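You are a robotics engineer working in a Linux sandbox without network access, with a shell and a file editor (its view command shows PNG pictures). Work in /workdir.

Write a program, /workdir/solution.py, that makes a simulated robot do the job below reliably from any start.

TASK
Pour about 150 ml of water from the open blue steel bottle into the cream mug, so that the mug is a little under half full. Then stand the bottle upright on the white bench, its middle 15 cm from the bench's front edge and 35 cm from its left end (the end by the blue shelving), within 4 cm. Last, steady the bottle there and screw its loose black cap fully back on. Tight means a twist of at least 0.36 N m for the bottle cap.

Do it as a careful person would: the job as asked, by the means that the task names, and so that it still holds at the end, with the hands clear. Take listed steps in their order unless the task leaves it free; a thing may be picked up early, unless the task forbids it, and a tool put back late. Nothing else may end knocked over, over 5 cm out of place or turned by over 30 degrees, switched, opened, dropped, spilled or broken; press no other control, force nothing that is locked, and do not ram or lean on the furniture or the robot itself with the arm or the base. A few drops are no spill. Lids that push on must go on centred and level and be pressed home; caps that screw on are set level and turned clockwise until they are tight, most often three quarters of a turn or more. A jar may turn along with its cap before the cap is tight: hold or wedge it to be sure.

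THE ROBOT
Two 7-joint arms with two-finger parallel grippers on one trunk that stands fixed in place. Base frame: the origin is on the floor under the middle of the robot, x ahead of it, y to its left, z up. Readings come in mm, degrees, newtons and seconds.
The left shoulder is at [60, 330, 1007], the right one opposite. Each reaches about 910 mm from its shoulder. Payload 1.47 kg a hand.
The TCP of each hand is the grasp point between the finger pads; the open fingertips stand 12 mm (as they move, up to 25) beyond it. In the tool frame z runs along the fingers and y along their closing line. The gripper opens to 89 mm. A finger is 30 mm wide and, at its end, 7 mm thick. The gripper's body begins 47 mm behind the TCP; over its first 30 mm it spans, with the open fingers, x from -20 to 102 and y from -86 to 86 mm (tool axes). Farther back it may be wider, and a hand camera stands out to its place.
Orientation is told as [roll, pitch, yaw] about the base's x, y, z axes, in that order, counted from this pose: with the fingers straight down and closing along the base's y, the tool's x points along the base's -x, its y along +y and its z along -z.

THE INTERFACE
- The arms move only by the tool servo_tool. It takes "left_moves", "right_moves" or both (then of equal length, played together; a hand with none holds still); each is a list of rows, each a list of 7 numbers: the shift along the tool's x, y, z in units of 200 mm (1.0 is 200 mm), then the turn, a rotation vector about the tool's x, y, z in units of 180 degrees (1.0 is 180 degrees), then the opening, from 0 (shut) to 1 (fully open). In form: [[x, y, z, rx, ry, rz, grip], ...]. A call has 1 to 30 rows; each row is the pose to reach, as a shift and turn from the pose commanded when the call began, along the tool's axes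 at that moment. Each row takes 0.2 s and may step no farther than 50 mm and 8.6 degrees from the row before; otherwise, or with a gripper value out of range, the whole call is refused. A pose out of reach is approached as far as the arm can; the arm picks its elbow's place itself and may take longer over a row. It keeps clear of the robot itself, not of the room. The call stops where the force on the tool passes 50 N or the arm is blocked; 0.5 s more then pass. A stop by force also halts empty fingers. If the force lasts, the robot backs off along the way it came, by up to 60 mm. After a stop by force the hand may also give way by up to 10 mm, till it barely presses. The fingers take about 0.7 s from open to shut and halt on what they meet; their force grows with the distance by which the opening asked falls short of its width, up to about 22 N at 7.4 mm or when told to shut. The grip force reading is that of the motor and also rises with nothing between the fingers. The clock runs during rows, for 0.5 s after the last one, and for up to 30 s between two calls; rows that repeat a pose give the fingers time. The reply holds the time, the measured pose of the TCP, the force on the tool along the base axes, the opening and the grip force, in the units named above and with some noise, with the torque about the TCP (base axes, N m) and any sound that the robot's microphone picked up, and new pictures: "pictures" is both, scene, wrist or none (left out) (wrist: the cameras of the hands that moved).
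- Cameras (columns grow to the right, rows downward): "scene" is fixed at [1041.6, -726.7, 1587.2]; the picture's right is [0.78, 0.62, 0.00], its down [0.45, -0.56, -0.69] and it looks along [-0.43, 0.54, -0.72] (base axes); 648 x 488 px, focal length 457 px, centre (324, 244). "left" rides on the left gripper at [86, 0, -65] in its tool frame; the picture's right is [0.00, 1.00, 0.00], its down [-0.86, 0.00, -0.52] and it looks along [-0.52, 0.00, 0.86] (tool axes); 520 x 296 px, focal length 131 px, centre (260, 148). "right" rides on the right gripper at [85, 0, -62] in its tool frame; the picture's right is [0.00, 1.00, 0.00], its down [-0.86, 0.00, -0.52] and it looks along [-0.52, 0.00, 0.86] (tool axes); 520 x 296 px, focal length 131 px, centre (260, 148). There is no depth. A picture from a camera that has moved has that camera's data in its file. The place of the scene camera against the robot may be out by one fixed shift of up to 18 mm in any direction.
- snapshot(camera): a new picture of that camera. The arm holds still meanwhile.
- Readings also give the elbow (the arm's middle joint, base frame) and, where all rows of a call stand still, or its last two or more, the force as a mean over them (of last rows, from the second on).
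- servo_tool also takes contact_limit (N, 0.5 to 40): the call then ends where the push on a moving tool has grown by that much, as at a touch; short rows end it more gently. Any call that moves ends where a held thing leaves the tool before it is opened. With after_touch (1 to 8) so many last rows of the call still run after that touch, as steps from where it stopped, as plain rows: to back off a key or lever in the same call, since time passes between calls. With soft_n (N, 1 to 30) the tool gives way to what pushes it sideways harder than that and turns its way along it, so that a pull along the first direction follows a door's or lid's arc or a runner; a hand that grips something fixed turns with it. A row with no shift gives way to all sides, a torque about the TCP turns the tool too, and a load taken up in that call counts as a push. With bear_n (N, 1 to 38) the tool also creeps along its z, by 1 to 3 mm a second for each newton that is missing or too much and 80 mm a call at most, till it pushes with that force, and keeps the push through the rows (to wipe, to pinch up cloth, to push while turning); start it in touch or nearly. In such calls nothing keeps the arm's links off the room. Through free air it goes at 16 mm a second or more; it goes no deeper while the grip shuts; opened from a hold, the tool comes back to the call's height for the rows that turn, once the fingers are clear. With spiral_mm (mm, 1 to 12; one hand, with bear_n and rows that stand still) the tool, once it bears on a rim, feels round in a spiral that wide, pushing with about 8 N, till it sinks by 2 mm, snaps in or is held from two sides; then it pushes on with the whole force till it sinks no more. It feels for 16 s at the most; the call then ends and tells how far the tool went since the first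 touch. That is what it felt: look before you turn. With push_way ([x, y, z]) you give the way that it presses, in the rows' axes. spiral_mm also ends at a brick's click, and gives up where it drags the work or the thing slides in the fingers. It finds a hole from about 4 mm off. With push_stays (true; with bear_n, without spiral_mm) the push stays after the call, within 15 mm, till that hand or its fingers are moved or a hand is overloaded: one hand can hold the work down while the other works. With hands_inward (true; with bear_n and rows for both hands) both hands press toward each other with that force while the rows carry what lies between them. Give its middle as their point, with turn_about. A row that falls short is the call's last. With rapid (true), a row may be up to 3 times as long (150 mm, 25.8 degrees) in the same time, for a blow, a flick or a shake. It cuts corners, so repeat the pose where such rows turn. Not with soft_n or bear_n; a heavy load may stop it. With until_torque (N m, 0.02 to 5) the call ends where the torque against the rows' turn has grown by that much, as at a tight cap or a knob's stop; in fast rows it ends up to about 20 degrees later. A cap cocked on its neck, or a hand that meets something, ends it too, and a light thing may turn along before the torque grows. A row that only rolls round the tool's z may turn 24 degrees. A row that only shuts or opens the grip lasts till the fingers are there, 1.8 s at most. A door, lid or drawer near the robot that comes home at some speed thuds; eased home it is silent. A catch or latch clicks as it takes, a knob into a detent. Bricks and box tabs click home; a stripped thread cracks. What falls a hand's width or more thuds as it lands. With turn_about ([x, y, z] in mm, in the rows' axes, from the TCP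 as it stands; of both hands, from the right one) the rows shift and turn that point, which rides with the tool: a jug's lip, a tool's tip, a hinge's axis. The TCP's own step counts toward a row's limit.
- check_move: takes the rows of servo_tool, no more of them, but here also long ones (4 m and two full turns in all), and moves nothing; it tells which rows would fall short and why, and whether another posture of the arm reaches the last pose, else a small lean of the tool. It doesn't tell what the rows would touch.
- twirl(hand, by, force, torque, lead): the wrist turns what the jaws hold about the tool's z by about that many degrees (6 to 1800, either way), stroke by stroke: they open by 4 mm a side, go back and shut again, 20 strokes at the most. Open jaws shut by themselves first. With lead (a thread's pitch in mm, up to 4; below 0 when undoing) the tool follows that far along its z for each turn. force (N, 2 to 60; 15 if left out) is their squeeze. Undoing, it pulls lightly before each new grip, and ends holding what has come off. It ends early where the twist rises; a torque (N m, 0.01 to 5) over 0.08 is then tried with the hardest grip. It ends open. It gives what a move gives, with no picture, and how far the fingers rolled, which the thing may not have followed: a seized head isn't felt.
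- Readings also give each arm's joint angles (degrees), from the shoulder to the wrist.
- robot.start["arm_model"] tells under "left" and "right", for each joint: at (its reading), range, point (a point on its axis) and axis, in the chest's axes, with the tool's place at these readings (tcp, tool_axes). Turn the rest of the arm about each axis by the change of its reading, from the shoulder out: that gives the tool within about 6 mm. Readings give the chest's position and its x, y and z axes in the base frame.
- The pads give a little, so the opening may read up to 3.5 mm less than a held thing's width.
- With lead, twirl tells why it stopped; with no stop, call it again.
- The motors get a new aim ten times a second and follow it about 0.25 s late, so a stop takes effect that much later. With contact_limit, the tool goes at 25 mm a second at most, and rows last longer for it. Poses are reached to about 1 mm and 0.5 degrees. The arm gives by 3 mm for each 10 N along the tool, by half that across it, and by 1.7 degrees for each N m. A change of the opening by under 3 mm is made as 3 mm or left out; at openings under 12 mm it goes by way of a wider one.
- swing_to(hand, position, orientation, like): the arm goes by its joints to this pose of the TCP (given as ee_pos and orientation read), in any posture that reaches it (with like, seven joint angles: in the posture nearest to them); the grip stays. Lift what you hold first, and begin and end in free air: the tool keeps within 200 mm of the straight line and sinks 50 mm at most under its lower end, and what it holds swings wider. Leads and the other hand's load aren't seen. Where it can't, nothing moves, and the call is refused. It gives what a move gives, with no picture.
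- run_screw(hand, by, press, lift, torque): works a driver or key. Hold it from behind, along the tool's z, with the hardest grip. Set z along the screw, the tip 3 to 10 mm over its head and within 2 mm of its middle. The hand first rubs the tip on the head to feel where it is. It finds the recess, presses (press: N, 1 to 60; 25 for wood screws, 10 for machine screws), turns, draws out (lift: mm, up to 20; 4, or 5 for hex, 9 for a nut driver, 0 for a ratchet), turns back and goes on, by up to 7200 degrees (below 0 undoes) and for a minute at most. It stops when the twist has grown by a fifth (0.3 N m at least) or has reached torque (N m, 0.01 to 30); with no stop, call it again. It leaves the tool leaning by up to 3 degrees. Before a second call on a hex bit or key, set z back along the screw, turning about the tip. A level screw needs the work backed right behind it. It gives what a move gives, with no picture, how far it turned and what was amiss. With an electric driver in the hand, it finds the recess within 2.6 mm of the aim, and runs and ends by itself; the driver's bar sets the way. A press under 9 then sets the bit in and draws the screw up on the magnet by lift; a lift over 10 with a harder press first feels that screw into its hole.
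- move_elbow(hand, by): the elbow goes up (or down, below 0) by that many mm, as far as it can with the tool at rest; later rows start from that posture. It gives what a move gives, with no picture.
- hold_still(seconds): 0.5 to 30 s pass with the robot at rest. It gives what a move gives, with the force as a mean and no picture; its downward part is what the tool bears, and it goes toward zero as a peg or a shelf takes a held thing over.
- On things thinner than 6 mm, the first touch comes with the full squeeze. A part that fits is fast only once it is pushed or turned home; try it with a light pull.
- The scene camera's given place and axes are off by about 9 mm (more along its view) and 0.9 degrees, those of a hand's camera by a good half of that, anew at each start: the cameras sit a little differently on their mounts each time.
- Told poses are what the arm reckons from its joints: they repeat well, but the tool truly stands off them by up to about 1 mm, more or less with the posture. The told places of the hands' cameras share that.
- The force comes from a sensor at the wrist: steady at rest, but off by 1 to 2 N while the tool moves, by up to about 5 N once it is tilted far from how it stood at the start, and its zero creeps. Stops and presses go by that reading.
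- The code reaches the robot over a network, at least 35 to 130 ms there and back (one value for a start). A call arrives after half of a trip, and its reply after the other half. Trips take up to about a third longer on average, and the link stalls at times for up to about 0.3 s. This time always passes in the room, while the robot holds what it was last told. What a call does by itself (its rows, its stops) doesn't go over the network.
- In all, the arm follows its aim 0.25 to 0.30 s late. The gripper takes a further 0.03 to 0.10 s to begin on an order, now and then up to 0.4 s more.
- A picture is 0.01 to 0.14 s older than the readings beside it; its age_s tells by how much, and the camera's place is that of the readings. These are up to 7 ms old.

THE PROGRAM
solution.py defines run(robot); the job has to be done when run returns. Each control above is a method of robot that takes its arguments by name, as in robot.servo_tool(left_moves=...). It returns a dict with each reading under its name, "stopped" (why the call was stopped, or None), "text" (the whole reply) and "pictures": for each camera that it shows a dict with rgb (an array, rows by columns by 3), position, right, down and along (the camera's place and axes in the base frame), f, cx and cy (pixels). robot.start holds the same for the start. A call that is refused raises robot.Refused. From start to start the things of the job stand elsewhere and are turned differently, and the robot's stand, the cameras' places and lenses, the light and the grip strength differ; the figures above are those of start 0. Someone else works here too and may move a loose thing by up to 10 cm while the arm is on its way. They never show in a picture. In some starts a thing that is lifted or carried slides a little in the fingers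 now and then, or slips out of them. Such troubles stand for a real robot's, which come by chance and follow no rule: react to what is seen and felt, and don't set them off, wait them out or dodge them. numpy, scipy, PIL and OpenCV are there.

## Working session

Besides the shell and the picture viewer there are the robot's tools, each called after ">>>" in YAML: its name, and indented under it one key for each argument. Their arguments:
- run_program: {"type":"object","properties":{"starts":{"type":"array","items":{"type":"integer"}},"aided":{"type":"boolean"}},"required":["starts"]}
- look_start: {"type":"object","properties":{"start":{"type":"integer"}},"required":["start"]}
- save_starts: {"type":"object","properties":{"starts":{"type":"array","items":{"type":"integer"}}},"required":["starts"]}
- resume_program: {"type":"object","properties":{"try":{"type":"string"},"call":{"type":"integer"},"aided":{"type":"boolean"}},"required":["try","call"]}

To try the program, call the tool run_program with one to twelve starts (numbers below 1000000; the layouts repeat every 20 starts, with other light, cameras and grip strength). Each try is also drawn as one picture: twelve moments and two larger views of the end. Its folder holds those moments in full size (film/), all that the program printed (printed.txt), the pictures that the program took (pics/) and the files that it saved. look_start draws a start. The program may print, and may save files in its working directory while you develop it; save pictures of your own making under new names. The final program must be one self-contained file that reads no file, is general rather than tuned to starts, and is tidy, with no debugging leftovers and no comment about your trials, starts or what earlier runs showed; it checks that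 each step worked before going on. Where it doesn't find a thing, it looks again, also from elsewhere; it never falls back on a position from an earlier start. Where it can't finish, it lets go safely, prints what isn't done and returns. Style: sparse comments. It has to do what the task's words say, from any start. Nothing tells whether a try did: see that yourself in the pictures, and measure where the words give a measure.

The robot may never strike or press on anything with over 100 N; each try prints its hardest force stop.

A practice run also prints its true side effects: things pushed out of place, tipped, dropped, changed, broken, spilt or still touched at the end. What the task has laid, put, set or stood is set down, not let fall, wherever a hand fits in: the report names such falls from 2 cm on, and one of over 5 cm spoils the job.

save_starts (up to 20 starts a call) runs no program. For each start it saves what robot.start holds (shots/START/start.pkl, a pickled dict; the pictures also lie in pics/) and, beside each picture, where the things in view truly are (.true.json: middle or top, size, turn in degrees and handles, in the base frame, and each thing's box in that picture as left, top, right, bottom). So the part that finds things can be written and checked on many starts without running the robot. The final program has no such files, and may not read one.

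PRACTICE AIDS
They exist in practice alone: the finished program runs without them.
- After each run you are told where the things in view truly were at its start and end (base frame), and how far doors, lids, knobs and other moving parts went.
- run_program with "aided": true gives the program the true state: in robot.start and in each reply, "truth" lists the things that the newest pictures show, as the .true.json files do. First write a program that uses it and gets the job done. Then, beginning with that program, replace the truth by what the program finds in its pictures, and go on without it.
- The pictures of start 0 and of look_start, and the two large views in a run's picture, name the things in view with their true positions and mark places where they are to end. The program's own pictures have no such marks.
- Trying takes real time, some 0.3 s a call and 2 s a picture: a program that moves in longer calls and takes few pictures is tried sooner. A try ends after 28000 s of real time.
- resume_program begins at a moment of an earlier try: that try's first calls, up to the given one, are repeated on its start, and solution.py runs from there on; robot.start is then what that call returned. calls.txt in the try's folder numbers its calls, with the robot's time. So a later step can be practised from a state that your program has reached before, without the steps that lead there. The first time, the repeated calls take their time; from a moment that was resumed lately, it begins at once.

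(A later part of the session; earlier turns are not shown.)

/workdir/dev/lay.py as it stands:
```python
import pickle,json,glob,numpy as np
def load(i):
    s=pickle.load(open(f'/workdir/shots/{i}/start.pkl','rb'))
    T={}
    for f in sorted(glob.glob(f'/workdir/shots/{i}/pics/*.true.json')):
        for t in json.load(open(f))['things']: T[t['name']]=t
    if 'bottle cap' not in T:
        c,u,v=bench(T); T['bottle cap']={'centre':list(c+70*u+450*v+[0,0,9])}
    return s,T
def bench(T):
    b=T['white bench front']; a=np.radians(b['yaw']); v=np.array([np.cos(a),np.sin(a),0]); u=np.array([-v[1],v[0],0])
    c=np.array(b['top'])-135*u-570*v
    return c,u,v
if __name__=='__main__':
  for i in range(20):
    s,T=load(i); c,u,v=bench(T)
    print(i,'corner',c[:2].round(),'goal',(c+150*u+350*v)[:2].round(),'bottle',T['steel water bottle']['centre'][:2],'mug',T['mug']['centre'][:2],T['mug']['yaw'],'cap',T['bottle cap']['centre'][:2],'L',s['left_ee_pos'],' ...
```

>>> run_program:
  starts: [124600,235721,346842,457964,569089,670211,781332,892454,903575,14696,125817,236938]

```text
start 124600: the program ran to its end; ended at 331 s after 256 calls; force stops 0; side effects: none; picture: runs/037_start124600/film.png
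truly, at the start (base frame, mm): steel water bottle middle [591.0, -17.0, 866.0], turned 102.0 degrees; mug middle [576.0, -208.0, 807.0], turned -16.0 degrees; white bench front top [635.0, -20.0, 760.0], turned -90.0 degrees; bottle cap middle [570.0, 100.0, 769.0], turned -90.0 degrees
truly, at the end (base frame, mm): steel water bottle middle [651.0, 200.0, 866.0], turned 147.0 degrees; mug middle [576.0, -208.0, 807.0], turned -16.0 degrees; white bench front top [635.0, -20.0, 760.0], turned -90.0 degrees; bottle cap middle [651.0, 200.0, 967.0], turned 29.0 degrees; nail brush middle [805.0, 200.0, 777.0], turned -66.0 degrees; sponge middle [808.0, 340.0, 776.0]; sticker backing card middle [815.0, 60.0, 761.0], turned -90.0 degrees; detector switch middle [868.0, 50.0, 796.0], slid to 0.0 (shut 0.0, open 16.0)
truly, parts that move: detector switch slides from 0 (shut) to 16 (open) mm: 0 at the start, 0 to 0 on the way, 0 at the end; boot tongue turns from 0 (shut) to 75 (open) degrees: -0 at the start, -0 to -0 on the way, -0 at the end
Done: about 146 ml poured.

start 235721: the program ran to its end; ended at 352 s after 265 calls; force stops 0; side effects: none; picture: runs/037_start235721/film.png
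truly, at the start (base frame, mm): steel water bottle middle [618.0, -125.0, 866.0], turned -135.0 degrees; mug middle [681.0, -431.0, 807.0], turned -3.0 degrees; white bench front top [635.0, -70.0, 760.0], turned -90.0 degrees
truly, at the end (base frame, mm): steel water bottle middle [652.0, 154.0, 866.0], turned -111.0 degrees; mug middle [681.0, -431.0, 807.0], turned -3.0 degrees; white bench front top [635.0, -70.0, 760.0], turned -90.0 degrees; bottle cap middle [652.0, 154.0, 968.0], turned 23.0 degrees; nail brush middle [805.0, 150.0, 777.0], turned -66.0 degrees; detector switch middle [868.0, 0.0, 796.0], slid to 0.0 (shut 0.0, open 16.0); sticker backing card middle [815.0, 10.0, 761.0], turned -90.0 degrees; pen middle [810.0, -110.0, 765.0], turned -10.0 degrees; sponge middle [808.0, 290.0, 776.0]
truly, parts that move: boot tongue turns from 0 (shut) to 75 (open) degrees: -0 at the start, -0 to -0 on the way, -0 at the end; detector switch slides from 0 (shut) to 16 (open) mm: 0 at the start, 0 to 0 on the way, 0 at the end; count key slides from 0 (shut) to 6 (open) mm: -0 at the start, -0 to -0 on the way, -0 at the end; zero key slides from 0 (shut) to 6 (open) mm: -0 at the start, -0 to -0 on the way, -0 at the end
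Done: about 146 ml poured.

start 346842: the program ran to its end; ended at 346 s after 263 calls; force stops 0; side effects: none; picture: runs/037_start346842/film.png
truly, at the start (base frame, mm): steel water bottle middle [632.0, 78.0, 866.0], turned -147.0 degrees; mug middle [555.0, -202.0, 807.0], turned -30.0 degrees; white bench front top [585.0, -20.0, 760.0], turned -90.0 degrees; bottle cap middle [520.0, 100.0, 769.0], turned -90.0 degrees
truly, at the end (base frame, mm): steel water bottle middle [601.0, 202.0, 866.0], turned -151.0 degrees; mug middle [555.0, -202.0, 807.0], turned -30.0 degrees; white bench front top [585.0, -20.0, 760.0], turned -90.0 degrees; bottle cap middle [601.0, 202.0, 968.0], turned 15.0 degrees; nail brush middle [755.0, 200.0, 777.0], turned -66.0 degrees; sponge middle [758.0, 340.0, 776.0]; sticker backing card middle [765.0, 60.0, 761.0], turned -90.0 degrees; detector switch middle [818.0, 50.0, 796.0], slid to 0.0 (shut 0.0, open 16.0)
truly, parts that move: detector switch slides from 0 (shut) to 16 (open) mm: 0 at the start, 0 to 0 on the way, 0 at the end; boot tongue turns from 0 (shut) to 75 (open) degrees: -0 at the start, -0 to -0 on the way, -0 at the end
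Done: about 149 ml poured.

start 457964: the program ran to its end; ended at 353 s after 261 calls; force stops 0; side effects: none; picture: runs/037_start457964/film.png
truly, at the start (base frame, mm): steel water bottle middle [775.0, -38.0, 866.0], turned -87.0 degrees; mug middle [677.0, -182.0, 807.0], turned 96.0 degrees; white bench front top [685.0, -70.0, 760.0], turned -90.0 degrees; bottle cap middle [620.0, 50.0, 769.0], turned -90.0 degrees
truly, at the end (base frame, mm): steel water bottle middle [700.0, 149.0, 866.0], turned -69.0 degrees; mug middle [677.0, -182.0, 807.0], turned 96.0 degrees; white bench front top [685.0, -70.0, 760.0], turned -90.0 degrees; bottle cap middle [700.0, 149.0, 968.0], turned 15.0 degrees; nail brush middle [855.0, 150.0, 777.0], turned -66.0 degrees; sponge middle [858.0, 290.0, 776.0]; sticker backing card middle [865.0, 10.0, 761.0], turned -90.0 degrees; detector switch middle [918.0, 0.0, 796.0], slid to 0.0 (shut 0.0, open 16.0)
truly, parts that move: detector switch slides from 0 (shut) to 16 (open) mm: 0 at the start, 0 to 0 on the way, 0 at the end; boot tongue turns from 0 (shut) to 75 (open) degrees: -0 at the start, -0 to -0 on the way, -0 at the end
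Done: about 147 ml poured.

start 569089: the program ran to its end; ended at 357 s after 268 calls; force stops 0; side effects: none; picture: runs/037_start569089/film.png
truly, at the start (base frame, mm): steel water bottle middle [720.0, -141.0, 866.0], turned 74.0 degrees; mug middle [688.0, -435.0, 807.0], turned -142.0 degrees; white bench front top [635.0, -20.0, 760.0], turned -90.0 degrees; bottle cap middle [570.0, 100.0, 769.0], turned -90.0 degrees
truly, at the end (base frame, mm): steel water bottle middle [651.0, 203.0, 866.0], turned 106.0 degrees; mug middle [688.0, -435.0, 807.0], turned -141.0 degrees; white bench front top [635.0, -20.0, 760.0], turned -90.0 degrees; bottle cap middle [651.0, 203.0, 968.0], turned 23.0 degrees; nail brush middle [805.0, 200.0, 777.0], turned -66.0 degrees; sponge middle [808.0, 340.0, 776.0]; sticker backing card middle [815.0, 60.0, 761.0], turned -90.0 degrees; detector switch middle [868.0, 50.0, 796.0], slid to 0.0 (shut 0.0, open 16.0)
truly, parts that move: boot tongue turns from 0 (shut) to 75 (open) degrees: -0 at the start, -0 to -0 on the way, -0 at the end; detector switch slides from 0 (shut) to 16 (open) mm: 0 at the start, 0 to 0 on the way, 0 at the end; count key slides from 0 (shut) to 6 (open) mm: -0 at the start, -0 to -0 on the way, -0 at the end; zero key slides from 0 (shut) to 6 (open) mm: -0 at the start, -0 to -0 on the way, -0 at the end
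Done: about 154 ml poured.

start 670211: the program ran to its end; ended at 342 s after 260 calls; force stops 0; side effects: none; picture: runs/037_start670211/film.png
truly, at the start (base frame, mm): steel water bottle middle [606.0, -52.0, 866.0], turned -40.0 degrees; mug middle [721.0, -200.0, 807.0], turned 88.0 degrees; white bench front top [635.0, -20.0, 760.0], turned -90.0 degrees; bottle cap middle [570.0, 100.0, 769.0], turned -90.0 degrees
truly, at the end (base frame, mm): steel water bottle middle [650.0, 201.0, 866.0], turned -3.0 degrees; mug middle [721.0, -200.0, 807.0], turned 88.0 degrees; white bench front top [635.0, -20.0, 760.0], turned -90.0 degrees; bottle cap middle [650.0, 201.0, 968.0], turned 24.0 degrees; nail brush middle [805.0, 200.0, 777.0], turned -66.0 degrees; sticker backing card middle [815.0, 60.0, 761.0], turned -90.0 degrees; detector switch middle [868.0, 50.0, 796.0], slid to 0.0 (shut 0.0, open 16.0); pen middle [810.0, -60.0, 765.0], turned -10.0 degrees; sponge middle [808.0, 340.0, 776.0]
truly, parts that move: boot tongue turns from 0 (shut) to 75 (open) degrees: -0 at the start, -0 to -0 on the way, -0 at the end; detector switch slides from 0 (shut) to 16 (open) mm: 0 at the start, 0 to 0 on the way, 0 at the end; count key slides from 0 (shut) to 6 (open) mm: -0 at the start, -0 to -0 on the way, -0 at the end; zero key slides from 0 (shut) to 6 (open) mm: -0 at the start, -0 to -0 on the way, -0 at the end
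Done: about 147 ml poured.

start 781332: the program ran to its end; ended at 345 s after 256 calls; force stops 0; side effects: none; picture: runs/037_start781332/film.png
truly, at the start (base frame, mm): steel water bottle middle [662.0, 56.0, 866.0], turned -137.0 degrees; mug middle [556.0, -268.0, 807.0], turned 56.0 degrees; white bench front top [635.0, -20.0, 760.0], turned -90.0 degrees
truly, at the end (base frame, mm): steel water bottle middle [652.0, 200.0, 866.0], turned -123.0 degrees; mug middle [556.0, -268.0, 807.0], turned 56.0 degrees; white bench front top [635.0, -20.0, 760.0], turned -90.0 degrees; bottle cap middle [652.0, 200.0, 968.0], turned -28.0 degrees; nail brush middle [805.0, 200.0, 777.0], turned -66.0 degrees; sponge middle [808.0, 340.0, 776.0]; sticker backing card middle [815.0, 60.0, 761.0], turned -90.0 degrees; detector switch middle [868.0, 50.0, 796.0], slid to 0.0 (shut 0.0, open 16.0)
truly, parts that move: detector switch slides from 0 (shut) to 16 (open) mm: 0 at the start, 0 to 0 on the way, 0 at the end; boot tongue turns from 0 (shut) to 75 (open) degrees: -0 at the start, -0 to -0 on the way, -0 at the end; count key slides from 0 (shut) to 6 (open) mm: -0 at the start, -0 to -0 on the way, -0 at the end
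Done: about 150 ml poured.

start 892454: the program ran to its end; ended at 333 s after 260 calls; force stops 0; side effects: none; picture: runs/037_start892454/film.png
truly, at the start (base frame, mm): steel water bottle middle [575.0, 231.0, 866.0], turned -155.0 degrees; mug middle [613.0, -12.0, 807.0], turned 31.0 degrees; white bench front top [635.0, -20.0, 760.0], turned -90.0 degrees
truly, at the end (base frame, mm): steel water bottle middle [650.0, 200.0, 866.0], turned 176.0 degrees; mug middle [613.0, -12.0, 807.0], turned 31.0 degrees; bottle cap middle [650.0, 200.0, 968.0], turned -32.0 degrees; nail brush middle [805.0, 200.0, 777.0], turned -66.0 degrees; sponge middle [808.0, 340.0, 776.0]; sticker backing card middle [815.0, 60.0, 761.0], turned -90.0 degrees; detector switch middle [868.0, 50.0, 796.0], slid to 0.0 (shut 0.0, open 16.0)
truly, parts that move: detector switch slides from 0 (shut) to 16 (open) mm: 0 at the start, 0 to 0 on the way, 0 at the end
Done: about 158 ml poured.

start 903575: the program ran to its end; ended at 355 s after 261 calls; force stops 0; side effects: none; picture: runs/037_start903575/film.png
truly, at the start (base frame, mm): steel water bottle middle [488.0, -119.0, 866.0], turned 58.0 degrees; mug middle [654.0, -278.0, 807.0], turned 87.0 degrees; white bench front top [585.0, -20.0, 760.0], turned -90.0 degrees; bottle cap middle [520.0, 100.0, 769.0], turned -90.0 degrees
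truly, at the end (base frame, mm): steel water bottle middle [608.0, 202.0, 866.0], turned 119.0 degrees; mug middle [654.0, -278.0, 807.0], turned 87.0 degrees; white bench front top [585.0, -20.0, 760.0], turned -90.0 degrees; bottle cap middle [608.0, 202.0, 967.0], turned -28.0 degrees; nail brush middle [755.0, 200.0, 777.0], turned -66.0 degrees; sponge middle [758.0, 340.0, 776.0]; sticker backing card middle [765.0, 60.0, 761.0], turned -90.0 degrees; detector switch middle [818.0, 50.0, 796.0], slid to 0.0 (shut 0.0, open 16.0)
truly, parts that move: detector switch slides from 0 (shut) to 16 (open) mm: 0 at the start, 0 to 0 on the way, 0 at the end; boot tongue turns from 0 (shut) to 75 (open) degrees: -0 at the start, -0 to -0 on the way, -0 at the end; count key slides from 0 (shut) to 6 (open) mm: -0 at the start, -0 to -0 on the way, -0 at the end; zero key slides from 0 (shut) to 6 (open) mm: -0 at the start, -0 to -0 on the way, -0 at the end
Done: about 145 ml poured.

start 14696: the program ran to its end; ended at 345 s after 266 calls; force stops 0; side effects: none; picture: runs/037_start14696/film.png
truly, at the start (base frame, mm): steel water bottle middle [334.0, -383.0, 866.0], turned -134.0 degrees; mug middle [142.0, -794.0, 807.0], turned -161.0 degrees; white bench front top [400.0, -428.0, 760.0], turned -135.0 degrees; bottle cap middle [438.0, -297.0, 769.0], turned -135.0 degrees
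truly, at the end (base frame, mm): steel water bottle middle [567.0, -279.0, 866.0], turned -81.0 degrees; mug middle [142.0, -794.0, 807.0], turned -161.0 degrees; white bench front top [400.0, -428.0, 760.0], turned -135.0 degrees; bottle cap middle [567.0, -279.0, 967.0], turned -54.0 degrees; nail brush middle [675.0, -392.0, 777.0], turned -111.0 degrees; sponge middle [776.0, -295.0, 776.0]; boot tongue middle [376.0, -776.0, 868.0], turned to -0.0 degrees (shut 0.0, open 75.0)
truly, parts that move: boot tongue turns from 0 (shut) to 75 (open) degrees: -0 at the start, -0 to -0 on the way, -0 at the end; detector switch slides from 0 (shut) to 16 (open) mm: 0 at the start, 0 to 0 on the way, 0 at the end; count key slides from 0 (shut) to 6 (open) mm: -0 at the start, -0 to -0 on the way, -0 at the end; zero key slides from 0 (shut) to 6 (open) mm: -0 at the start, -0 to -0 on the way, -0 at the end
Done: about 146 ml poured.

start 125817: the program ran to its end; ended at 364 s after 263 calls; force stops 0; side effects: none; picture: runs/037_start125817/film.png
truly, at the start (base frame, mm): steel water bottle middle [662.0, 136.0, 866.0], turned -87.0 degrees; mug middle [575.0, -120.0, 807.0], turned 28.0 degrees; white bench front top [585.0, -20.0, 760.0], turned -90.0 degrees; bottle cap middle [520.0, 100.0, 769.0], turned -90.0 degrees
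truly, at the end (base frame, mm): steel water bottle middle [601.0, 201.0, 866.0], turned -60.0 degrees; mug middle [575.0, -120.0, 807.0], turned 28.0 degrees; white bench front top [585.0, -20.0, 760.0], turned -90.0 degrees; bottle cap middle [601.0, 201.0, 968.0], turned 20.0 degrees; nail brush middle [755.0, 200.0, 777.0], turned -66.0 degrees; sponge middle [758.0, 340.0, 776.0]; sticker backing card middle [765.0, 60.0, 761.0], turned -90.0 degrees; detector switch middle [818.0, 50.0, 796.0], slid to 0.0 (shut 0.0, open 16.0)
truly, parts that move: detector switch slides from 0 (shut) to 16 (open) mm: 0 at the start, 0 to 0 on the way, 0 at the end; boot tongue turns from 0 (shut) to 75 (open) degrees: -0 at the start, -0 to -0 on the way, -0 at the end
Done: about 149 ml poured.

start 236938: the program ran to its end; ended at 345 s after 257 calls; force stops 0; side effects: none; picture: runs/037_start236938/film.png
truly, at the start (base frame, mm): steel water bottle middle [608.0, -182.0, 866.0], turned -126.0 degrees; mug middle [707.0, -307.0, 807.0], turned -2.0 degrees; white bench front top [685.0, -70.0, 760.0], turned -90.0 degrees
truly, at the end (base frame, mm): steel water bottle middle [702.0, 152.0, 866.0], turned -98.0 degrees; mug middle [707.0, -307.0, 807.0], turned -2.0 degrees; white bench front top [685.0, -70.0, 760.0], turned -90.0 degrees; bottle cap middle [702.0, 152.0, 968.0], turned 3.0 degrees; nail brush middle [855.0, 150.0, 777.0], turned -66.0 degrees; sticker backing card middle [865.0, 10.0, 761.0], turned -90.0 degrees; detector switch middle [918.0, 0.0, 796.0], slid to 0.0 (shut 0.0, open 16.0); pen middle [860.0, -110.0, 765.0], turned -10.0 degrees; sponge middle [858.0, 290.0, 776.0]
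truly, parts that move: boot tongue turns from 0 (shut) to 75 (open) degrees: -0 at the start, -0 to -0 on the way, -0 at the end; detector switch slides from 0 (shut) to 16 (open) mm: 0 at the start, 0 to 0 on the way, 0 at the end; count key slides from 0 (shut) to 6 (open) mm: -0 at the start, -0 to -0 on the way, -0 at the end; zero key slides from 0 (shut) to 6 (open) mm: -0 at the start, -0 to -0 on the way, -0 at the end
Done: about 152 ml poured.
```

```bash
cd /workdir/dev; python3 m3.py 037
```

```text
447 [ 3.  -0.6  3.2 -0.1  0.2 -0.1] 037_start124600 192_left.json level 43.4 ml 146 Done: about 146 ml poured.
383 [-0.3 -2.5  0.8 -0.2  0.5 -0.1] 037_start125817 193_left.json level 44.3 ml 150 Done: about 149 ml poured.
546 [-10.5   4.6  -3.2   0.   -0.2   0.4] 037_start14696 193_right.json level 42.9 ml 144 Done: about 146 ml poured.
682 [ 0.3  3.1 -3.1  0.4  0.1  0.2] 037_start235721 193_right.json level 44.4 ml 150 Done: about 146 ml poured.
547 [-1.  -0.6  2.3  0.   0.1  0.2] 037_start236938 190_left.json level 44.6 ml 151 Done: about 152 ml poured.
510 [ 4.3  2.6 -2.5 -0.4 -0.1  0.8] 037_start346842 194_left.json level 44.7 ml 151 Done: about 149 ml poured.
419 [ 1.2 -2.4 -9.3  0.1  0.4  0. ] 037_start457964 192_left.json level 43.4 ml 146 Done: about 147 ml poured.
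728 [ 4.2 -0.9 -2.5 -0.  -0.4  0.5] 037_start569089 195_right.json level 46.4 ml 158 Done: about 154 ml poured.
492 [-3.6  0.7 -3.6 -0.1  0.3  0.3] 037_start670211 193_left.json level 43.3 ml 146 Done: about 147 ml poured.
556 [-1.5 -7.2 -2.1  0.6 -0.5  0.1] 037_start781332 193_left.json level 43.9 ml 148 Done: about 150 ml poured.
503 [ 2.3 -2.6 -2.3 -0.4 -0.1 -0.3] 037_start892454 197_left.json level 46.9 ml 160 Done: about 158 ml poured.
502 [  1.9  -1.5 -12.8  -0.2  -0.1  -0.2] 037_start903575 191_right.json level 44.1 ml 149 Done: about 145 ml poured.
```

View /workdir/runs/037_start781332/film.png

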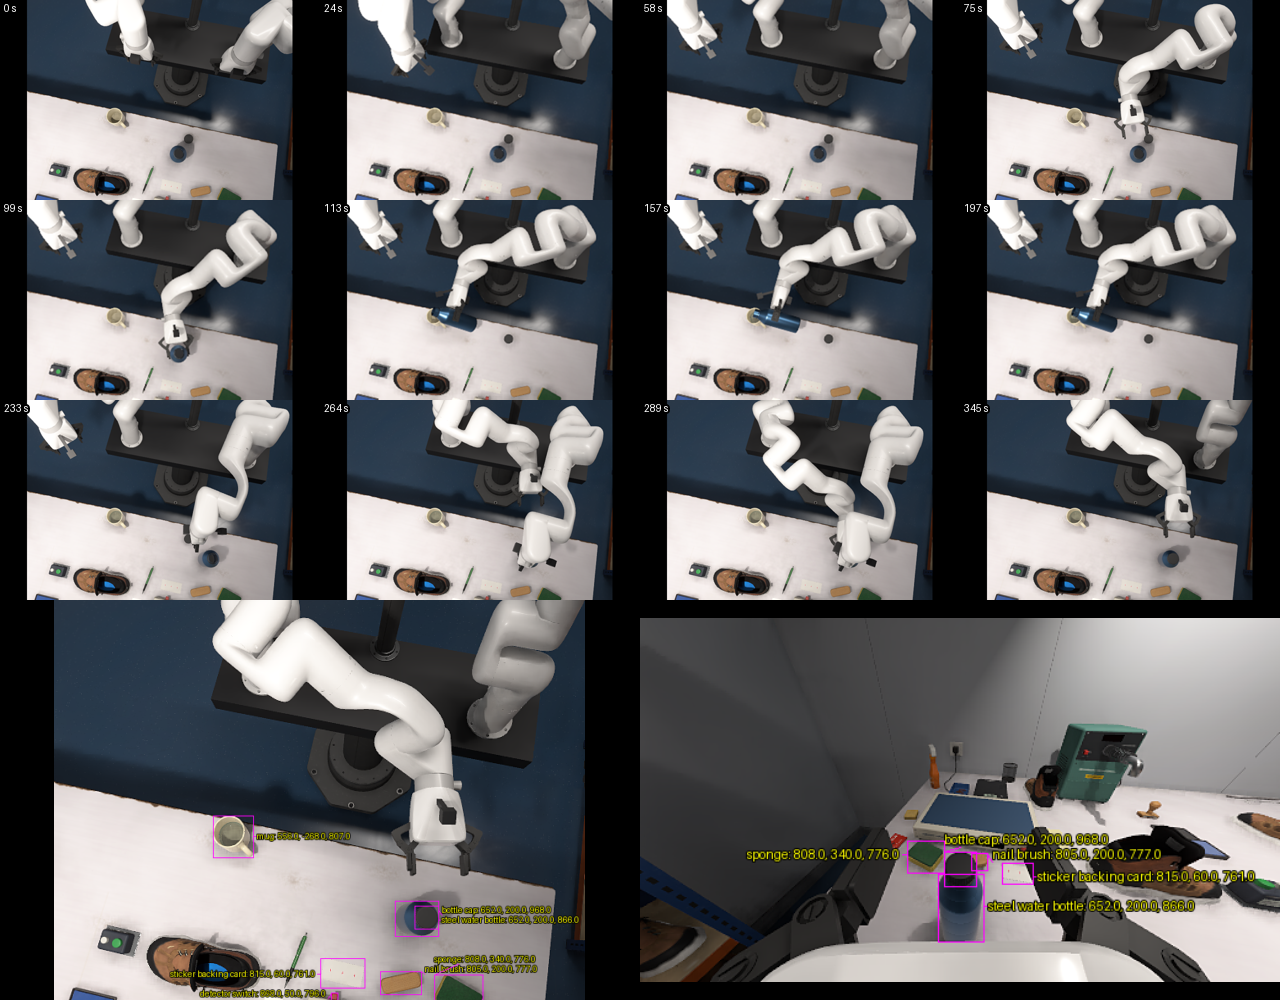

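>>> run_program:
  starts: [348052,459174,560283,671305,782426,893547,904668,15790,126813,237939,349056,450172]

```text
start 348052: the program ran to its end; ended at 349 s after 264 calls; force stops 0; side effects: none; picture: runs/038_start348052/film.png
truly, at the start (base frame, mm): steel water bottle middle [662.0, 56.0, 866.0], turned -137.0 degrees; mug middle [556.0, -268.0, 807.0], turned 56.0 degrees; white bench front top [635.0, -20.0, 760.0], turned -90.0 degrees; bottle cap middle [570.0, 100.0, 769.0], turned -90.0 degrees
truly, at the end (base frame, mm): steel water bottle middle [650.0, 202.0, 866.0], turned -123.0 degrees; mug middle [556.0, -268.0, 807.0], turned 56.0 degrees; white bench front top [635.0, -20.0, 760.0], turned -90.0 degrees; bottle cap middle [650.0, 202.0, 968.0], turned 12.0 degrees; nail brush middle [805.0, 200.0, 777.0], turned -66.0 degrees; sponge middle [808.0, 340.0, 776.0]; sticker backing card middle [815.0, 60.0, 761.0], turned -90.0 degrees; detector switch middle [868.0, 50.0, 796.0], slid to 0.0 (shut 0.0, open 16.0)
truly, parts that move: detector switch slides from 0 (shut) to 16 (open) mm: 0 at the start, 0 to 0 on the way, 0 at the end; boot tongue turns from 0 (shut) to 75 (open) degrees: -0 at the start, -0 to -0 on the way, -0 at the end; count key slides from 0 (shut) to 6 (open) mm: -0 at the start, -0 to -0 on the way, -0 at the end
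Done: about 148 ml poured.

start 459174: the program ran to its end; ended at 342 s after 262 calls; force stops 0; side effects: none; picture: runs/038_start459174/film.png
truly, at the start (base frame, mm): steel water bottle middle [575.0, 231.0, 866.0], turned -155.0 degrees; mug middle [613.0, -12.0, 807.0], turned 31.0 degrees
truly, at the end (base frame, mm): steel water bottle middle [649.0, 201.0, 866.0], turned 177.0 degrees; mug middle [613.0, -12.0, 807.0], turned 31.0 degrees; bottle cap middle [649.0, 201.0, 968.0], turned -13.0 degrees; nail brush middle [805.0, 200.0, 777.0], turned -66.0 degrees; sponge middle [808.0, 340.0, 776.0]; sticker backing card middle [815.0, 60.0, 761.0], turned -90.0 degrees; detector switch middle [868.0, 50.0, 796.0], slid to 0.0 (shut 0.0, open 16.0)
truly, parts that move: detector switch slides from 0 (shut) to 16 (open) mm: 0 at the start, 0 to 0 on the way, 0 at the end
Done: about 144 ml poured.

start 560283: the program ran to its end; ended at 337 s after 258 calls; force stops 0; side effects: none; picture: runs/038_start560283/film.png
truly, at the start (base frame, mm): steel water bottle middle [645.0, -23.0, 866.0], turned -150.0 degrees; mug middle [660.0, -174.0, 807.0], turned -39.0 degrees; white bench front top [635.0, -20.0, 760.0], turned -90.0 degrees; bottle cap middle [570.0, 100.0, 769.0], turned -90.0 degrees
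truly, at the end (base frame, mm): steel water bottle middle [651.0, 199.0, 866.0], turned -93.0 degrees; mug middle [660.0, -174.0, 807.0], turned -39.0 degrees; white bench front top [635.0, -20.0, 760.0], turned -90.0 degrees; bottle cap middle [651.0, 199.0, 967.0], turned 27.0 degrees; nail brush middle [805.0, 200.0, 777.0], turned -66.0 degrees; sponge middle [808.0, 340.0, 776.0]; sticker backing card middle [815.0, 60.0, 761.0], turned -90.0 degrees; detector switch middle [868.0, 50.0, 796.0], slid to 0.0 (shut 0.0, open 16.0)
truly, parts that move: detector switch slides from 0 (shut) to 16 (open) mm: 0 at the start, 0 to 0 on the way, 0 at the end; boot tongue turns from 0 (shut) to 75 (open) degrees: -0 at the start, -0 to -0 on the way, -0 at the end
Done: about 148 ml poured.

start 671305: the program ran to its end; ended at 339 s after 263 calls; force stops 0; side effects: none; picture: runs/038_start671305/film.png
truly, at the start (base frame, mm): steel water bottle middle [782.0, 44.0, 866.0], turned 179.0 degrees; mug middle [622.0, -129.0, 807.0], turned 29.0 degrees; white bench front top [685.0, -20.0, 760.0], turned -90.0 degrees
truly, at the end (base frame, mm): steel water bottle middle [700.0, 201.0, 866.0], turned -156.0 degrees; mug middle [622.0, -129.0, 807.0], turned 29.0 degrees; white bench front top [685.0, -20.0, 760.0], turned -90.0 degrees; bottle cap middle [700.0, 201.0, 968.0], turned 24.0 degrees; nail brush middle [855.0, 200.0, 777.0], turned -66.0 degrees; sponge middle [858.0, 340.0, 776.0]; sticker backing card middle [865.0, 60.0, 761.0], turned -90.0 degrees
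truly, parts that move: detector switch slides from 0 (shut) to 16 (open) mm: 0 at the start, 0 to 0 on the way, 0 at the end; boot tongue turns from 0 (shut) to 75 (open) degrees: -0 at the start, -0 to -0 on the way, -0 at the end
Done: about 158 ml poured.

start 782426: the program ran to its end; ended at 341 s after 259 calls; force stops 0; side effects: none; picture: runs/038_start782426/film.png
truly, at the start (base frame, mm): steel water bottle middle [564.0, -194.0, 866.0], turned 103.0 degrees; mug middle [666.0, -200.0, 807.0], turned 89.0 degrees; white bench front top [635.0, -70.0, 760.0], turned -90.0 degrees
truly, at the end (base frame, mm): steel water bottle middle [651.0, 153.0, 866.0], turned 165.0 degrees; mug middle [666.0, -200.0, 807.0], turned 89.0 degrees; white bench front top [635.0, -70.0, 760.0], turned -90.0 degrees; bottle cap middle [651.0, 153.0, 968.0], turned 25.0 degrees; nail brush middle [805.0, 150.0, 777.0], turned -66.0 degrees; sponge middle [808.0, 290.0, 776.0]; sticker backing card middle [815.0, 10.0, 761.0], turned -90.0 degrees
truly, parts that move: boot tongue turns from 0 (shut) to 75 (open) degrees: -0 at the start, -0 to -0 on the way, -0 at the end; detector switch slides from 0 (shut) to 16 (open) mm: 0 at the start, 0 to 0 on the way, 0 at the end
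Done: about 158 ml poured.

start 893547: the program ran to its end; ended at 356 s after 258 calls; force stops 0; side effects: none; picture: runs/038_start893547/film.png
truly, at the start (base frame, mm): steel water bottle middle [592.0, -77.0, 866.0], turned -163.0 degrees; mug middle [756.0, 98.0, 807.0], turned 71.0 degrees; white bench front top [685.0, 30.0, 760.0], turned -90.0 degrees
truly, at the end (base frame, mm): steel water bottle middle [698.0, 253.0, 866.0], turned -152.0 degrees; mug middle [756.0, 98.0, 807.0], turned 71.0 degrees; white bench front top [685.0, 30.0, 760.0], turned -90.0 degrees; bottle cap middle [698.0, 253.0, 968.0], turned 16.0 degrees; nail brush middle [855.0, 250.0, 777.0], turned -66.0 degrees; sponge middle [858.0, 390.0, 776.0]; sticker backing card middle [865.0, 110.0, 761.0], turned -90.0 degrees; detector switch middle [918.0, 100.0, 796.0], slid to 0.0 (shut 0.0, open 16.0)
truly, parts that move: boot tongue turns from 0 (shut) to 75 (open) degrees: -0 at the start, -0 to -0 on the way, -0 at the end; detector switch slides from 0 (shut) to 16 (open) mm: 0 at the start, 0 to 0 on the way, 0 at the end
Done: about 149 ml poured.

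start 904668: the program ran to its end; ended at 456 s after 354 calls; force stops 0; side effects: none; picture: runs/038_start904668/film.png
truly, at the start (base frame, mm): steel water bottle middle [519.0, 1.0, 866.0], turned -174.0 degrees; mug middle [513.0, -269.0, 807.0], turned -154.0 degrees; white bench front top [585.0, -20.0, 760.0], turned -90.0 degrees
truly, at the end (base frame, mm): steel water bottle middle [601.0, 202.0, 866.0], turned -109.0 degrees; mug middle [513.0, -269.0, 807.0], turned -154.0 degrees; white bench front top [585.0, -20.0, 760.0], turned -90.0 degrees; bottle cap middle [601.0, 202.0, 968.0], turned 18.0 degrees; nail brush middle [755.0, 200.0, 777.0], turned -66.0 degrees; sponge middle [758.0, 340.0, 776.0]; sticker backing card middle [765.0, 60.0, 761.0], turned -90.0 degrees; detector switch middle [818.0, 50.0, 796.0], slid to 0.0 (shut 0.0, open 16.0)
truly, parts that move: detector switch slides from 0 (shut) to 16 (open) mm: 0 at the start, 0 to 0 on the way, 0 at the end; boot tongue turns from 0 (shut) to 75 (open) degrees: -0 at the start, -0 to -0 on the way, -0 at the end; count key slides from 0 (shut) to 6 (open) mm: -0 at the start, -0 to -0 on the way, -0 at the end
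Setback: the bottle is not where the fingers took it.
Done: about 151 ml poured.

start 15790: the program ran to its end; ended at 342 s after 257 calls; force stops 0; side effects: none; picture: runs/038_start15790/film.png
truly, at the start (base frame, mm): steel water bottle middle [638.0, -61.0, 866.0], turned -3.0 degrees; mug middle [644.0, -201.0, 807.0], turned 168.0 degrees; white bench front top [635.0, 30.0, 760.0], turned -90.0 degrees; bottle cap middle [570.0, 150.0, 769.0], turned -90.0 degrees
truly, at the end (base frame, mm): steel water bottle middle [656.0, 257.0, 866.0], turned 30.0 degrees; mug middle [644.0, -201.0, 807.0], turned 168.0 degrees; white bench front top [635.0, 30.0, 760.0], turned -90.0 degrees; bottle cap middle [656.0, 257.0, 968.0], turned 22.0 degrees; nail brush middle [805.0, 250.0, 777.0], turned -66.0 degrees; sponge middle [808.0, 390.0, 776.0]; sticker backing card middle [815.0, 110.0, 761.0], turned -90.0 degrees; detector switch middle [868.0, 100.0, 796.0], slid to 0.0 (shut 0.0, open 16.0)
truly, parts that move: boot tongue turns from 0 (shut) to 75 (open) degrees: -0 at the start, -0 to -0 on the way, -0 at the end; detector switch slides from 0 (shut) to 16 (open) mm: 0 at the start, 0 to 0 on the way, 0 at the end; count key slides from 0 (shut) to 6 (open) mm: -0 at the start, -0 to -0 on the way, -0 at the end; zero key slides from 0 (shut) to 6 (open) mm: -0 at the start, -0 to -0 on the way, -0 at the end
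Done: about 149 ml poured.

start 126813: the program ran to its end; ended at 448 s after 339 calls; force stops 0; side effects: none; picture: runs/038_start126813/film.png
truly, at the start (base frame, mm): steel water bottle middle [633.0, -191.0, 866.0], turned -10.0 degrees; mug middle [509.0, -178.0, 807.0], turned -4.0 degrees; white bench front top [585.0, -70.0, 760.0], turned -90.0 degrees
truly, at the end (base frame, mm): steel water bottle middle [603.0, 151.0, 866.0], turned 27.0 degrees; mug middle [509.0, -178.0, 807.0], turned -4.0 degrees; white bench front top [585.0, -70.0, 760.0], turned -90.0 degrees; bottle cap middle [603.0, 151.0, 968.0], turned 27.0 degrees; nail brush middle [755.0, 150.0, 777.0], turned -66.0 degrees; sponge middle [758.0, 290.0, 776.0]; sticker backing card middle [765.0, 10.0, 761.0], turned -90.0 degrees; detector switch middle [818.0, 0.0, 796.0], slid to 0.0 (shut 0.0, open 16.0)
truly, parts that move: detector switch slides from 0 (shut) to 16 (open) mm: 0 at the start, 0 to 0 on the way, 0 at the end; boot tongue turns from 0 (shut) to 75 (open) degrees: -0 at the start, -0 to -0 on the way, -0 at the end; count key slides from 0 (shut) to 6 (open) mm: -0 at the start, -0 to -0 on the way, -0 at the end; zero key slides from 0 (shut) to 6 (open) mm: -0 at the start, -0 to -0 on the way, -0 at the end
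Setback: the bottle is not where the fingers took it.
Done: about 145 ml poured.

start 237939: the program ran to its end; ended at 343 s after 265 calls; force stops 0; side effects: none; picture: runs/038_start237939/film.png
truly, at the start (base frame, mm): steel water bottle middle [629.0, 42.0, 866.0], turned -26.0 degrees; mug middle [567.0, -361.0, 807.0], turned -120.0 degrees; white bench front top [585.0, -70.0, 760.0], turned -90.0 degrees; bottle cap middle [520.0, 50.0, 769.0], turned -90.0 degrees
truly, at the end (base frame, mm): steel water bottle middle [601.0, 156.0, 866.0], turned -21.0 degrees; mug middle [567.0, -361.0, 807.0], turned -120.0 degrees; white bench front top [585.0, -70.0, 760.0], turned -90.0 degrees; bottle cap middle [601.0, 156.0, 968.0], turned 22.0 degrees; nail brush middle [755.0, 150.0, 777.0], turned -66.0 degrees; sponge middle [758.0, 290.0, 776.0]; sticker backing card middle [765.0, 10.0, 761.0], turned -90.0 degrees; detector switch middle [818.0, 0.0, 796.0], slid to 0.0 (shut 0.0, open 16.0)
truly, parts that move: detector switch slides from 0 (shut) to 16 (open) mm: 0 at the start, 0 to 0 on the way, 0 at the end; boot tongue turns from 0 (shut) to 75 (open) degrees: -0 at the start, -0 to -0 on the way, -0 at the end; count key slides from 0 (shut) to 6 (open) mm: -0 at the start, -0 to -0 on the way, -0 at the end; zero key slides from 0 (shut) to 6 (open) mm: -0 at the start, -0 to -0 on the way, -0 at the end
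Done: about 146 ml poured.

start 349056: the program ran to its end; ended at 537 s after 423 calls; force stops 0; side effects: none; picture: runs/038_start349056/film.png
truly, at the start (base frame, mm): steel water bottle middle [334.0, -383.0, 866.0], turned -134.0 degrees; mug middle [142.0, -794.0, 807.0], turned -161.0 degrees; white bench front top [400.0, -428.0, 760.0], turned -135.0 degrees; boot tongue middle [376.0, -776.0, 868.0], turned to -0.0 degrees (shut 0.0, open 75.0); pen middle [495.0, -580.0, 765.0], turned -55.0 degrees
truly, at the end (base frame, mm): steel water bottle middle [568.0, -289.0, 866.0], turned -80.0 degrees; mug middle [142.0, -794.0, 807.0], turned -161.0 degrees; white bench front top [400.0, -428.0, 760.0], turned -135.0 degrees; bottle cap middle [568.0, -289.0, 967.0], turned -1.0 degrees; nail brush middle [675.0, -392.0, 777.0], turned -111.0 degrees; sponge middle [776.0, -296.0, 776.0]; boot tongue middle [376.0, -776.0, 868.0], turned to -0.0 degrees (shut 0.0, open 75.0); sticker backing card middle [583.0, -499.0, 761.0], turned -135.0 degrees
truly, parts that move: boot tongue turns from 0 (shut) to 75 (open) degrees: -0 at the start, -0 to -0 on the way, -0 at the end; detector switch slides from 0 (shut) to 16 (open) mm: 0 at the start, 0 to 0 on the way, 0 at the end; count key slides from 0 (shut) to 6 (open) mm: -0 at the start, -0 to -0 on the way, -0 at the end; zero key slides from 0 (shut) to 6 (open) mm: -0 at the start, -0 to -0 on the way, -0 at the end
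Setback: the bottle slid in the fingers.
Setback: the bottle slid in the fingers.
Done: about 148 ml poured.

start 450172: the program ran to its end; ended at 337 s after 260 calls; force stops 0; side effects: none; picture: runs/038_start450172/film.png
truly, at the start (base frame, mm): steel water bottle middle [662.0, 56.0, 866.0], turned -137.0 degrees; mug middle [556.0, -268.0, 807.0], turned 56.0 degrees; white bench front top [635.0, -20.0, 760.0], turned -90.0 degrees; bottle cap middle [570.0, 100.0, 769.0], turned -90.0 degrees
truly, at the end (base frame, mm): steel water bottle middle [649.0, 201.0, 866.0], turned -122.0 degrees; mug middle [556.0, -268.0, 807.0], turned 56.0 degrees; white bench front top [635.0, -20.0, 760.0], turned -90.0 degrees; bottle cap middle [649.0, 201.0, 968.0], turned 12.0 degrees; nail brush middle [805.0, 200.0, 777.0], turned -66.0 degrees; sponge middle [808.0, 340.0, 776.0]; sticker backing card middle [815.0, 60.0, 761.0], turned -90.0 degrees; detector switch middle [868.0, 50.0, 796.0], slid to 0.0 (shut 0.0, open 16.0)
truly, parts that move: detector switch slides from 0 (shut) to 16 (open) mm: 0 at the start, 0 to 0 on the way, 0 at the end; boot tongue turns from 0 (shut) to 75 (open) degrees: -0 at the start, -0 to -0 on the way, -0 at the end; count key slides from 0 (shut) to 6 (open) mm: -0 at the start, -0 to -0 on the way, -0 at the end
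Done: about 148 ml poured.
```

```bash
cd /workdir/dev; python3 m3.py 038 | sed 's/.*\] //'; cat > r9.py <<'E'
import sys,glob,json,re
from PIL import Image,ImageDraw
for d in ('038_start904668','038_start126813','038_start349056'):
    L=open(f'/workdir/runs/{d}/calls.txt').read().split('\n')
    print(d,len(L)); print(' | '.join(re.sub(r'\s+',' ',l)[:44] for l in L[78:112]))
E
sed -n 70,75p ../runs/038_start904668/calls.txt; ls ../runs/038_start904668/pics/*.png | xargs -n1 basename | tr '\n' ' ' | sed 's/.png//g; s/scene/s/g; s/left/l/g; s/right/r/g'
```

```text
038_start126813 194_left.json level 42.9 ml 144 Done: about 145 ml poured.
038_start15790 193_left.json level 43.8 ml 148 Done: about 149 ml poured.
038_start237939 196_left.json level 44.9 ml 152 Done: about 146 ml poured.
038_start348052 195_left.json level 45.2 ml 153 Done: about 148 ml poured.
038_start349056 354_right.json level 43.4 ml 146 Done: about 148 ml poured.
038_start450172 195_left.json level 44.4 ml 150 Done: about 148 ml poured.
038_start459174 199_left.json level 43.0 ml 145 Done: about 144 ml poured.
038_start560283 194_left.json level 44.2 ml 149 Done: about 148 ml poured.
038_start671305 200_left.json level 48.2 ml 166 Done: about 158 ml poured.
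038_start782426 194_left.json level 46.3 ml 158 Done: about 158 ml poured.
038_start893547 197_left.json level 43.9 ml 148 Done: about 149 ml poured.
038_start904668 290_left.json level 44.4 ml 150 Done: about 151 ml poured.
70 93.9 s servo_tool
71 95.0 s hold_still
72 96.0 s servo_tool
73 97.1 s hold_still
74 97.2 s snapshot
75 98.3 s servo_tool
000_l 000_r 000_s 003_l 008_l 010_l 013_l 015_l 018_l 021_r 031_r 033_r 036_r 038_r 041_r 042_s 055_s 056_l 058_s 059_l 061_s 062_l 066_s 067_l 070_s 071_l 074_s 075_l 087_l 089_l 090_s 092_l 098_l 101_l 104_l 112_l 114_l 117_l 119_l 121_l 125_r 134_r 136_r 139_r 141_r 143_r 144_s 155_s 156_l 158_s 159_l 161_s 162_l 165_s 166_l 169_s 170_l 173_s 174_l 185_l 187_l 188_s 190_l 191_s 194_l 200_l 247_l 249_l 255_l 287_l 290_l 292_l 294_l 295_s 297_l 298_s 300_l 301_s 304_l 307_l 314_s 316_s 317_l 319_s 320_l 322_s 323_l 327_l 341_s 342_r 344_s 345_r 347_s 348_r 351_s 352_r 355_s 356_r 359_s 360_r 363_s 364_r 369_l 383_r 
```

```bash
cd /workdir/dev; cat > r9.py <<'E'
import sys,glob,json,re,os
def note(*a): pass
for f in ('a_geom','b_plan','c_arm','d_water','e_see'): exec(open(f'/workdir/src/{f}.py').read())
from PIL import Image,ImageDraw
np.set_printoptions(precision=1,suppress=True)
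S=Image.new('RGB',(520*3,296*2))
for r,d in enumerate(('038_start904668','038_start126813')):
    N=sorted(glob.glob(f'/workdir/runs/{d}/pics/*.png')); print(d,[os.path.basename(n)[:5] for n in N if 80<int(os.path.basename(n)[:3])<112])
    W=[n for n in N if 'scene' not in n and 80<int(os.path.basename(n)[:3])<112]
    for c,n in enumerate(W[1:4]):
        im=Image.open(n).convert('RGB'); ImageDraw.Draw(im).text((4,4),d[9:]+' '+os.path.basename(n),fill='yellow'); S.paste(im,(520*c,296*r))
S.save('slides.png')
E
python3 r9.py; cat m3.py
```

```text
038_start904668 ['087_l', '089_l', '090_s', '092_l', '098_l', '101_l', '104_l']
038_start126813 ['087_l', '089_l', '090_s', '092_l', '093_s', '095_l', '096_s', '099_l', '106_l']
"""last tilted wrist picture of each final run: crop round the true mug, level measured against rim"""
import sys,glob,json
sys.path.insert(0,'/workdir/dev')
def note(*a): pass
for f in ('a_geom','b_plan','c_arm','d_water','e_see'): exec(open(f'/workdir/src/{f}.py').read())
import lay
from PIL import Image,ImageDraw
tiles=[]
for d in sorted(glob.glob(f'/workdir/runs/{sys.argv[1]}_*')):
    st,T=lay.load(int(d.split('start')[1])%20); mug=at_height(np.array(T['mug']['centre'])-19*heading(T['mug']['yaw']),760)
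    js=[j for j in sorted(glob.glob(d+'/pics/*.json')) if 'scene' not in j and 'true' not in j and int(j.split('/')[-1].split('_')[0])>60]
    js=[j for j in js if abs(json.load(open(j))['right'][2])>0.4 and np.linalg.norm(json.load(open(j))['position']-mug)<330]
    pic=json.load(open(js[-1])); im=Image.open(js[-1][:-4]+'png').convert('RGB'); pic['rgb']=np.array(im)
    h=js[-1].split('_')[-1][:-5]; cam=Camera(0.84); p0=json.load(open(d+f'/pics/000_{h}.json'))
    ax=lambda p:np.column_stack([p['right'],p['down'],p['along']])
    R0=from_rpy(st[h+'_orientation']); M=R0.T@ax(p0); off=R0.T@(np.array(p0['position'])-st[h+'_ee_pos']) if 0 else np.array([86,0,-65.]) if h=='left' else np.array([85,0,-62.])
    M=np.column_stack([[0,1,0],unit(np.array([-.857,0,-.515])),unit(np.array([-.515,0,.857]))]); vs=[]
    for j in sorted(glob.glob(d+f'/pics/0[0-4]*_{h}.json'))[1:7]:
        p=json.load(open(j)); p['rgb']=np.array(Image.open(j[:-4]+'png').convert('RGB')); vs.append(View(p,cam,np.zeros((0,4))))
    for w in vs: w.cover[150:,:150]=0; w.cover[150:,370:]=0
    n=cam.match_features(vs); cam.free_rows=1.0; print(n,cam.mount.round(1),end=' ')
    v=View(pic,cam,np.zeros((0,4)))
    # rim from its bright top edge, then the wall unwrapped
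    foot=fit_thing(SHAPES['mug'],[v],mug,np.eye(3),(8,8,1,.05,.05),(10,6,4,3)).foot
    z=np.arange(105,-5,-.5); a=bearing(foot-v.eye)+np.linspace(45,-45,150)
    px,_=v.project(foot+36*heading(a)[None]+z[:,None,None]*UP)
    un=np.stack([v.sample(np.ascontiguousarray(v.raw[...,i]).astype(np.float32),px) for i in range(3)],2)
    L=np.log(un+5); warm=np.median((L[...,0]-L[...,2])[:,40:110],1); lum=np.median(L.mean(2)[:,40:110],1)
    dw=gaussian_filter1d(warm,2,order=1); dl=gaussian_filter1d(lum,2,order=1)
    zw=z[np.where((z>15)&(z<80),dw,0).argmin()]; zr=z[np.where((z>86)&(z<103),dl,0).argmin()]
    eye=v.eye[2]-foot[2]; lev=eye-(eye-zw)*(eye-95)/(eye-zr); ml=(lev-7.5)*np.pi*36**2/1000
    print(d.split('/')[-1],js[-1].split('/')[-1],'level %.1f ml %.0f'%(lev,ml),open(d+'/printed.txt').read().strip().split('\n')[-1])
    c,_=v.project((foot+60*UP)[None]); x,y=c[0]
    t=Image.new('RGB',(400,220)); t.paste(im.crop((x-50,y-45,x+50,y+45)).resize((245,220),Image.BICUBIC),(0,0)); t.paste(Image.fromarray(un.astype(np.uint8)),(248,0))
    D=ImageDraw.Draw(t)
    for zz,col in ((95,'blue'),(51.25,'orange'),(44.4,'red')): D.line([(248,(105-zz-zr+95)*2),(268,(105-zz-zr+95)*2)],fill=col)
    D.text((2,2),d.split('start')[1]+' %.0f ml'%ml,fill='yellow'); tiles.append(t)
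S=Image.new('RGB',(1200,220*((len(tiles)+2)//3)))
for i,t in enumerate(tiles): S.paste(t,(400*(i%3),220*(i//3)))
S.save('/workdir/dev/levels.png')
```

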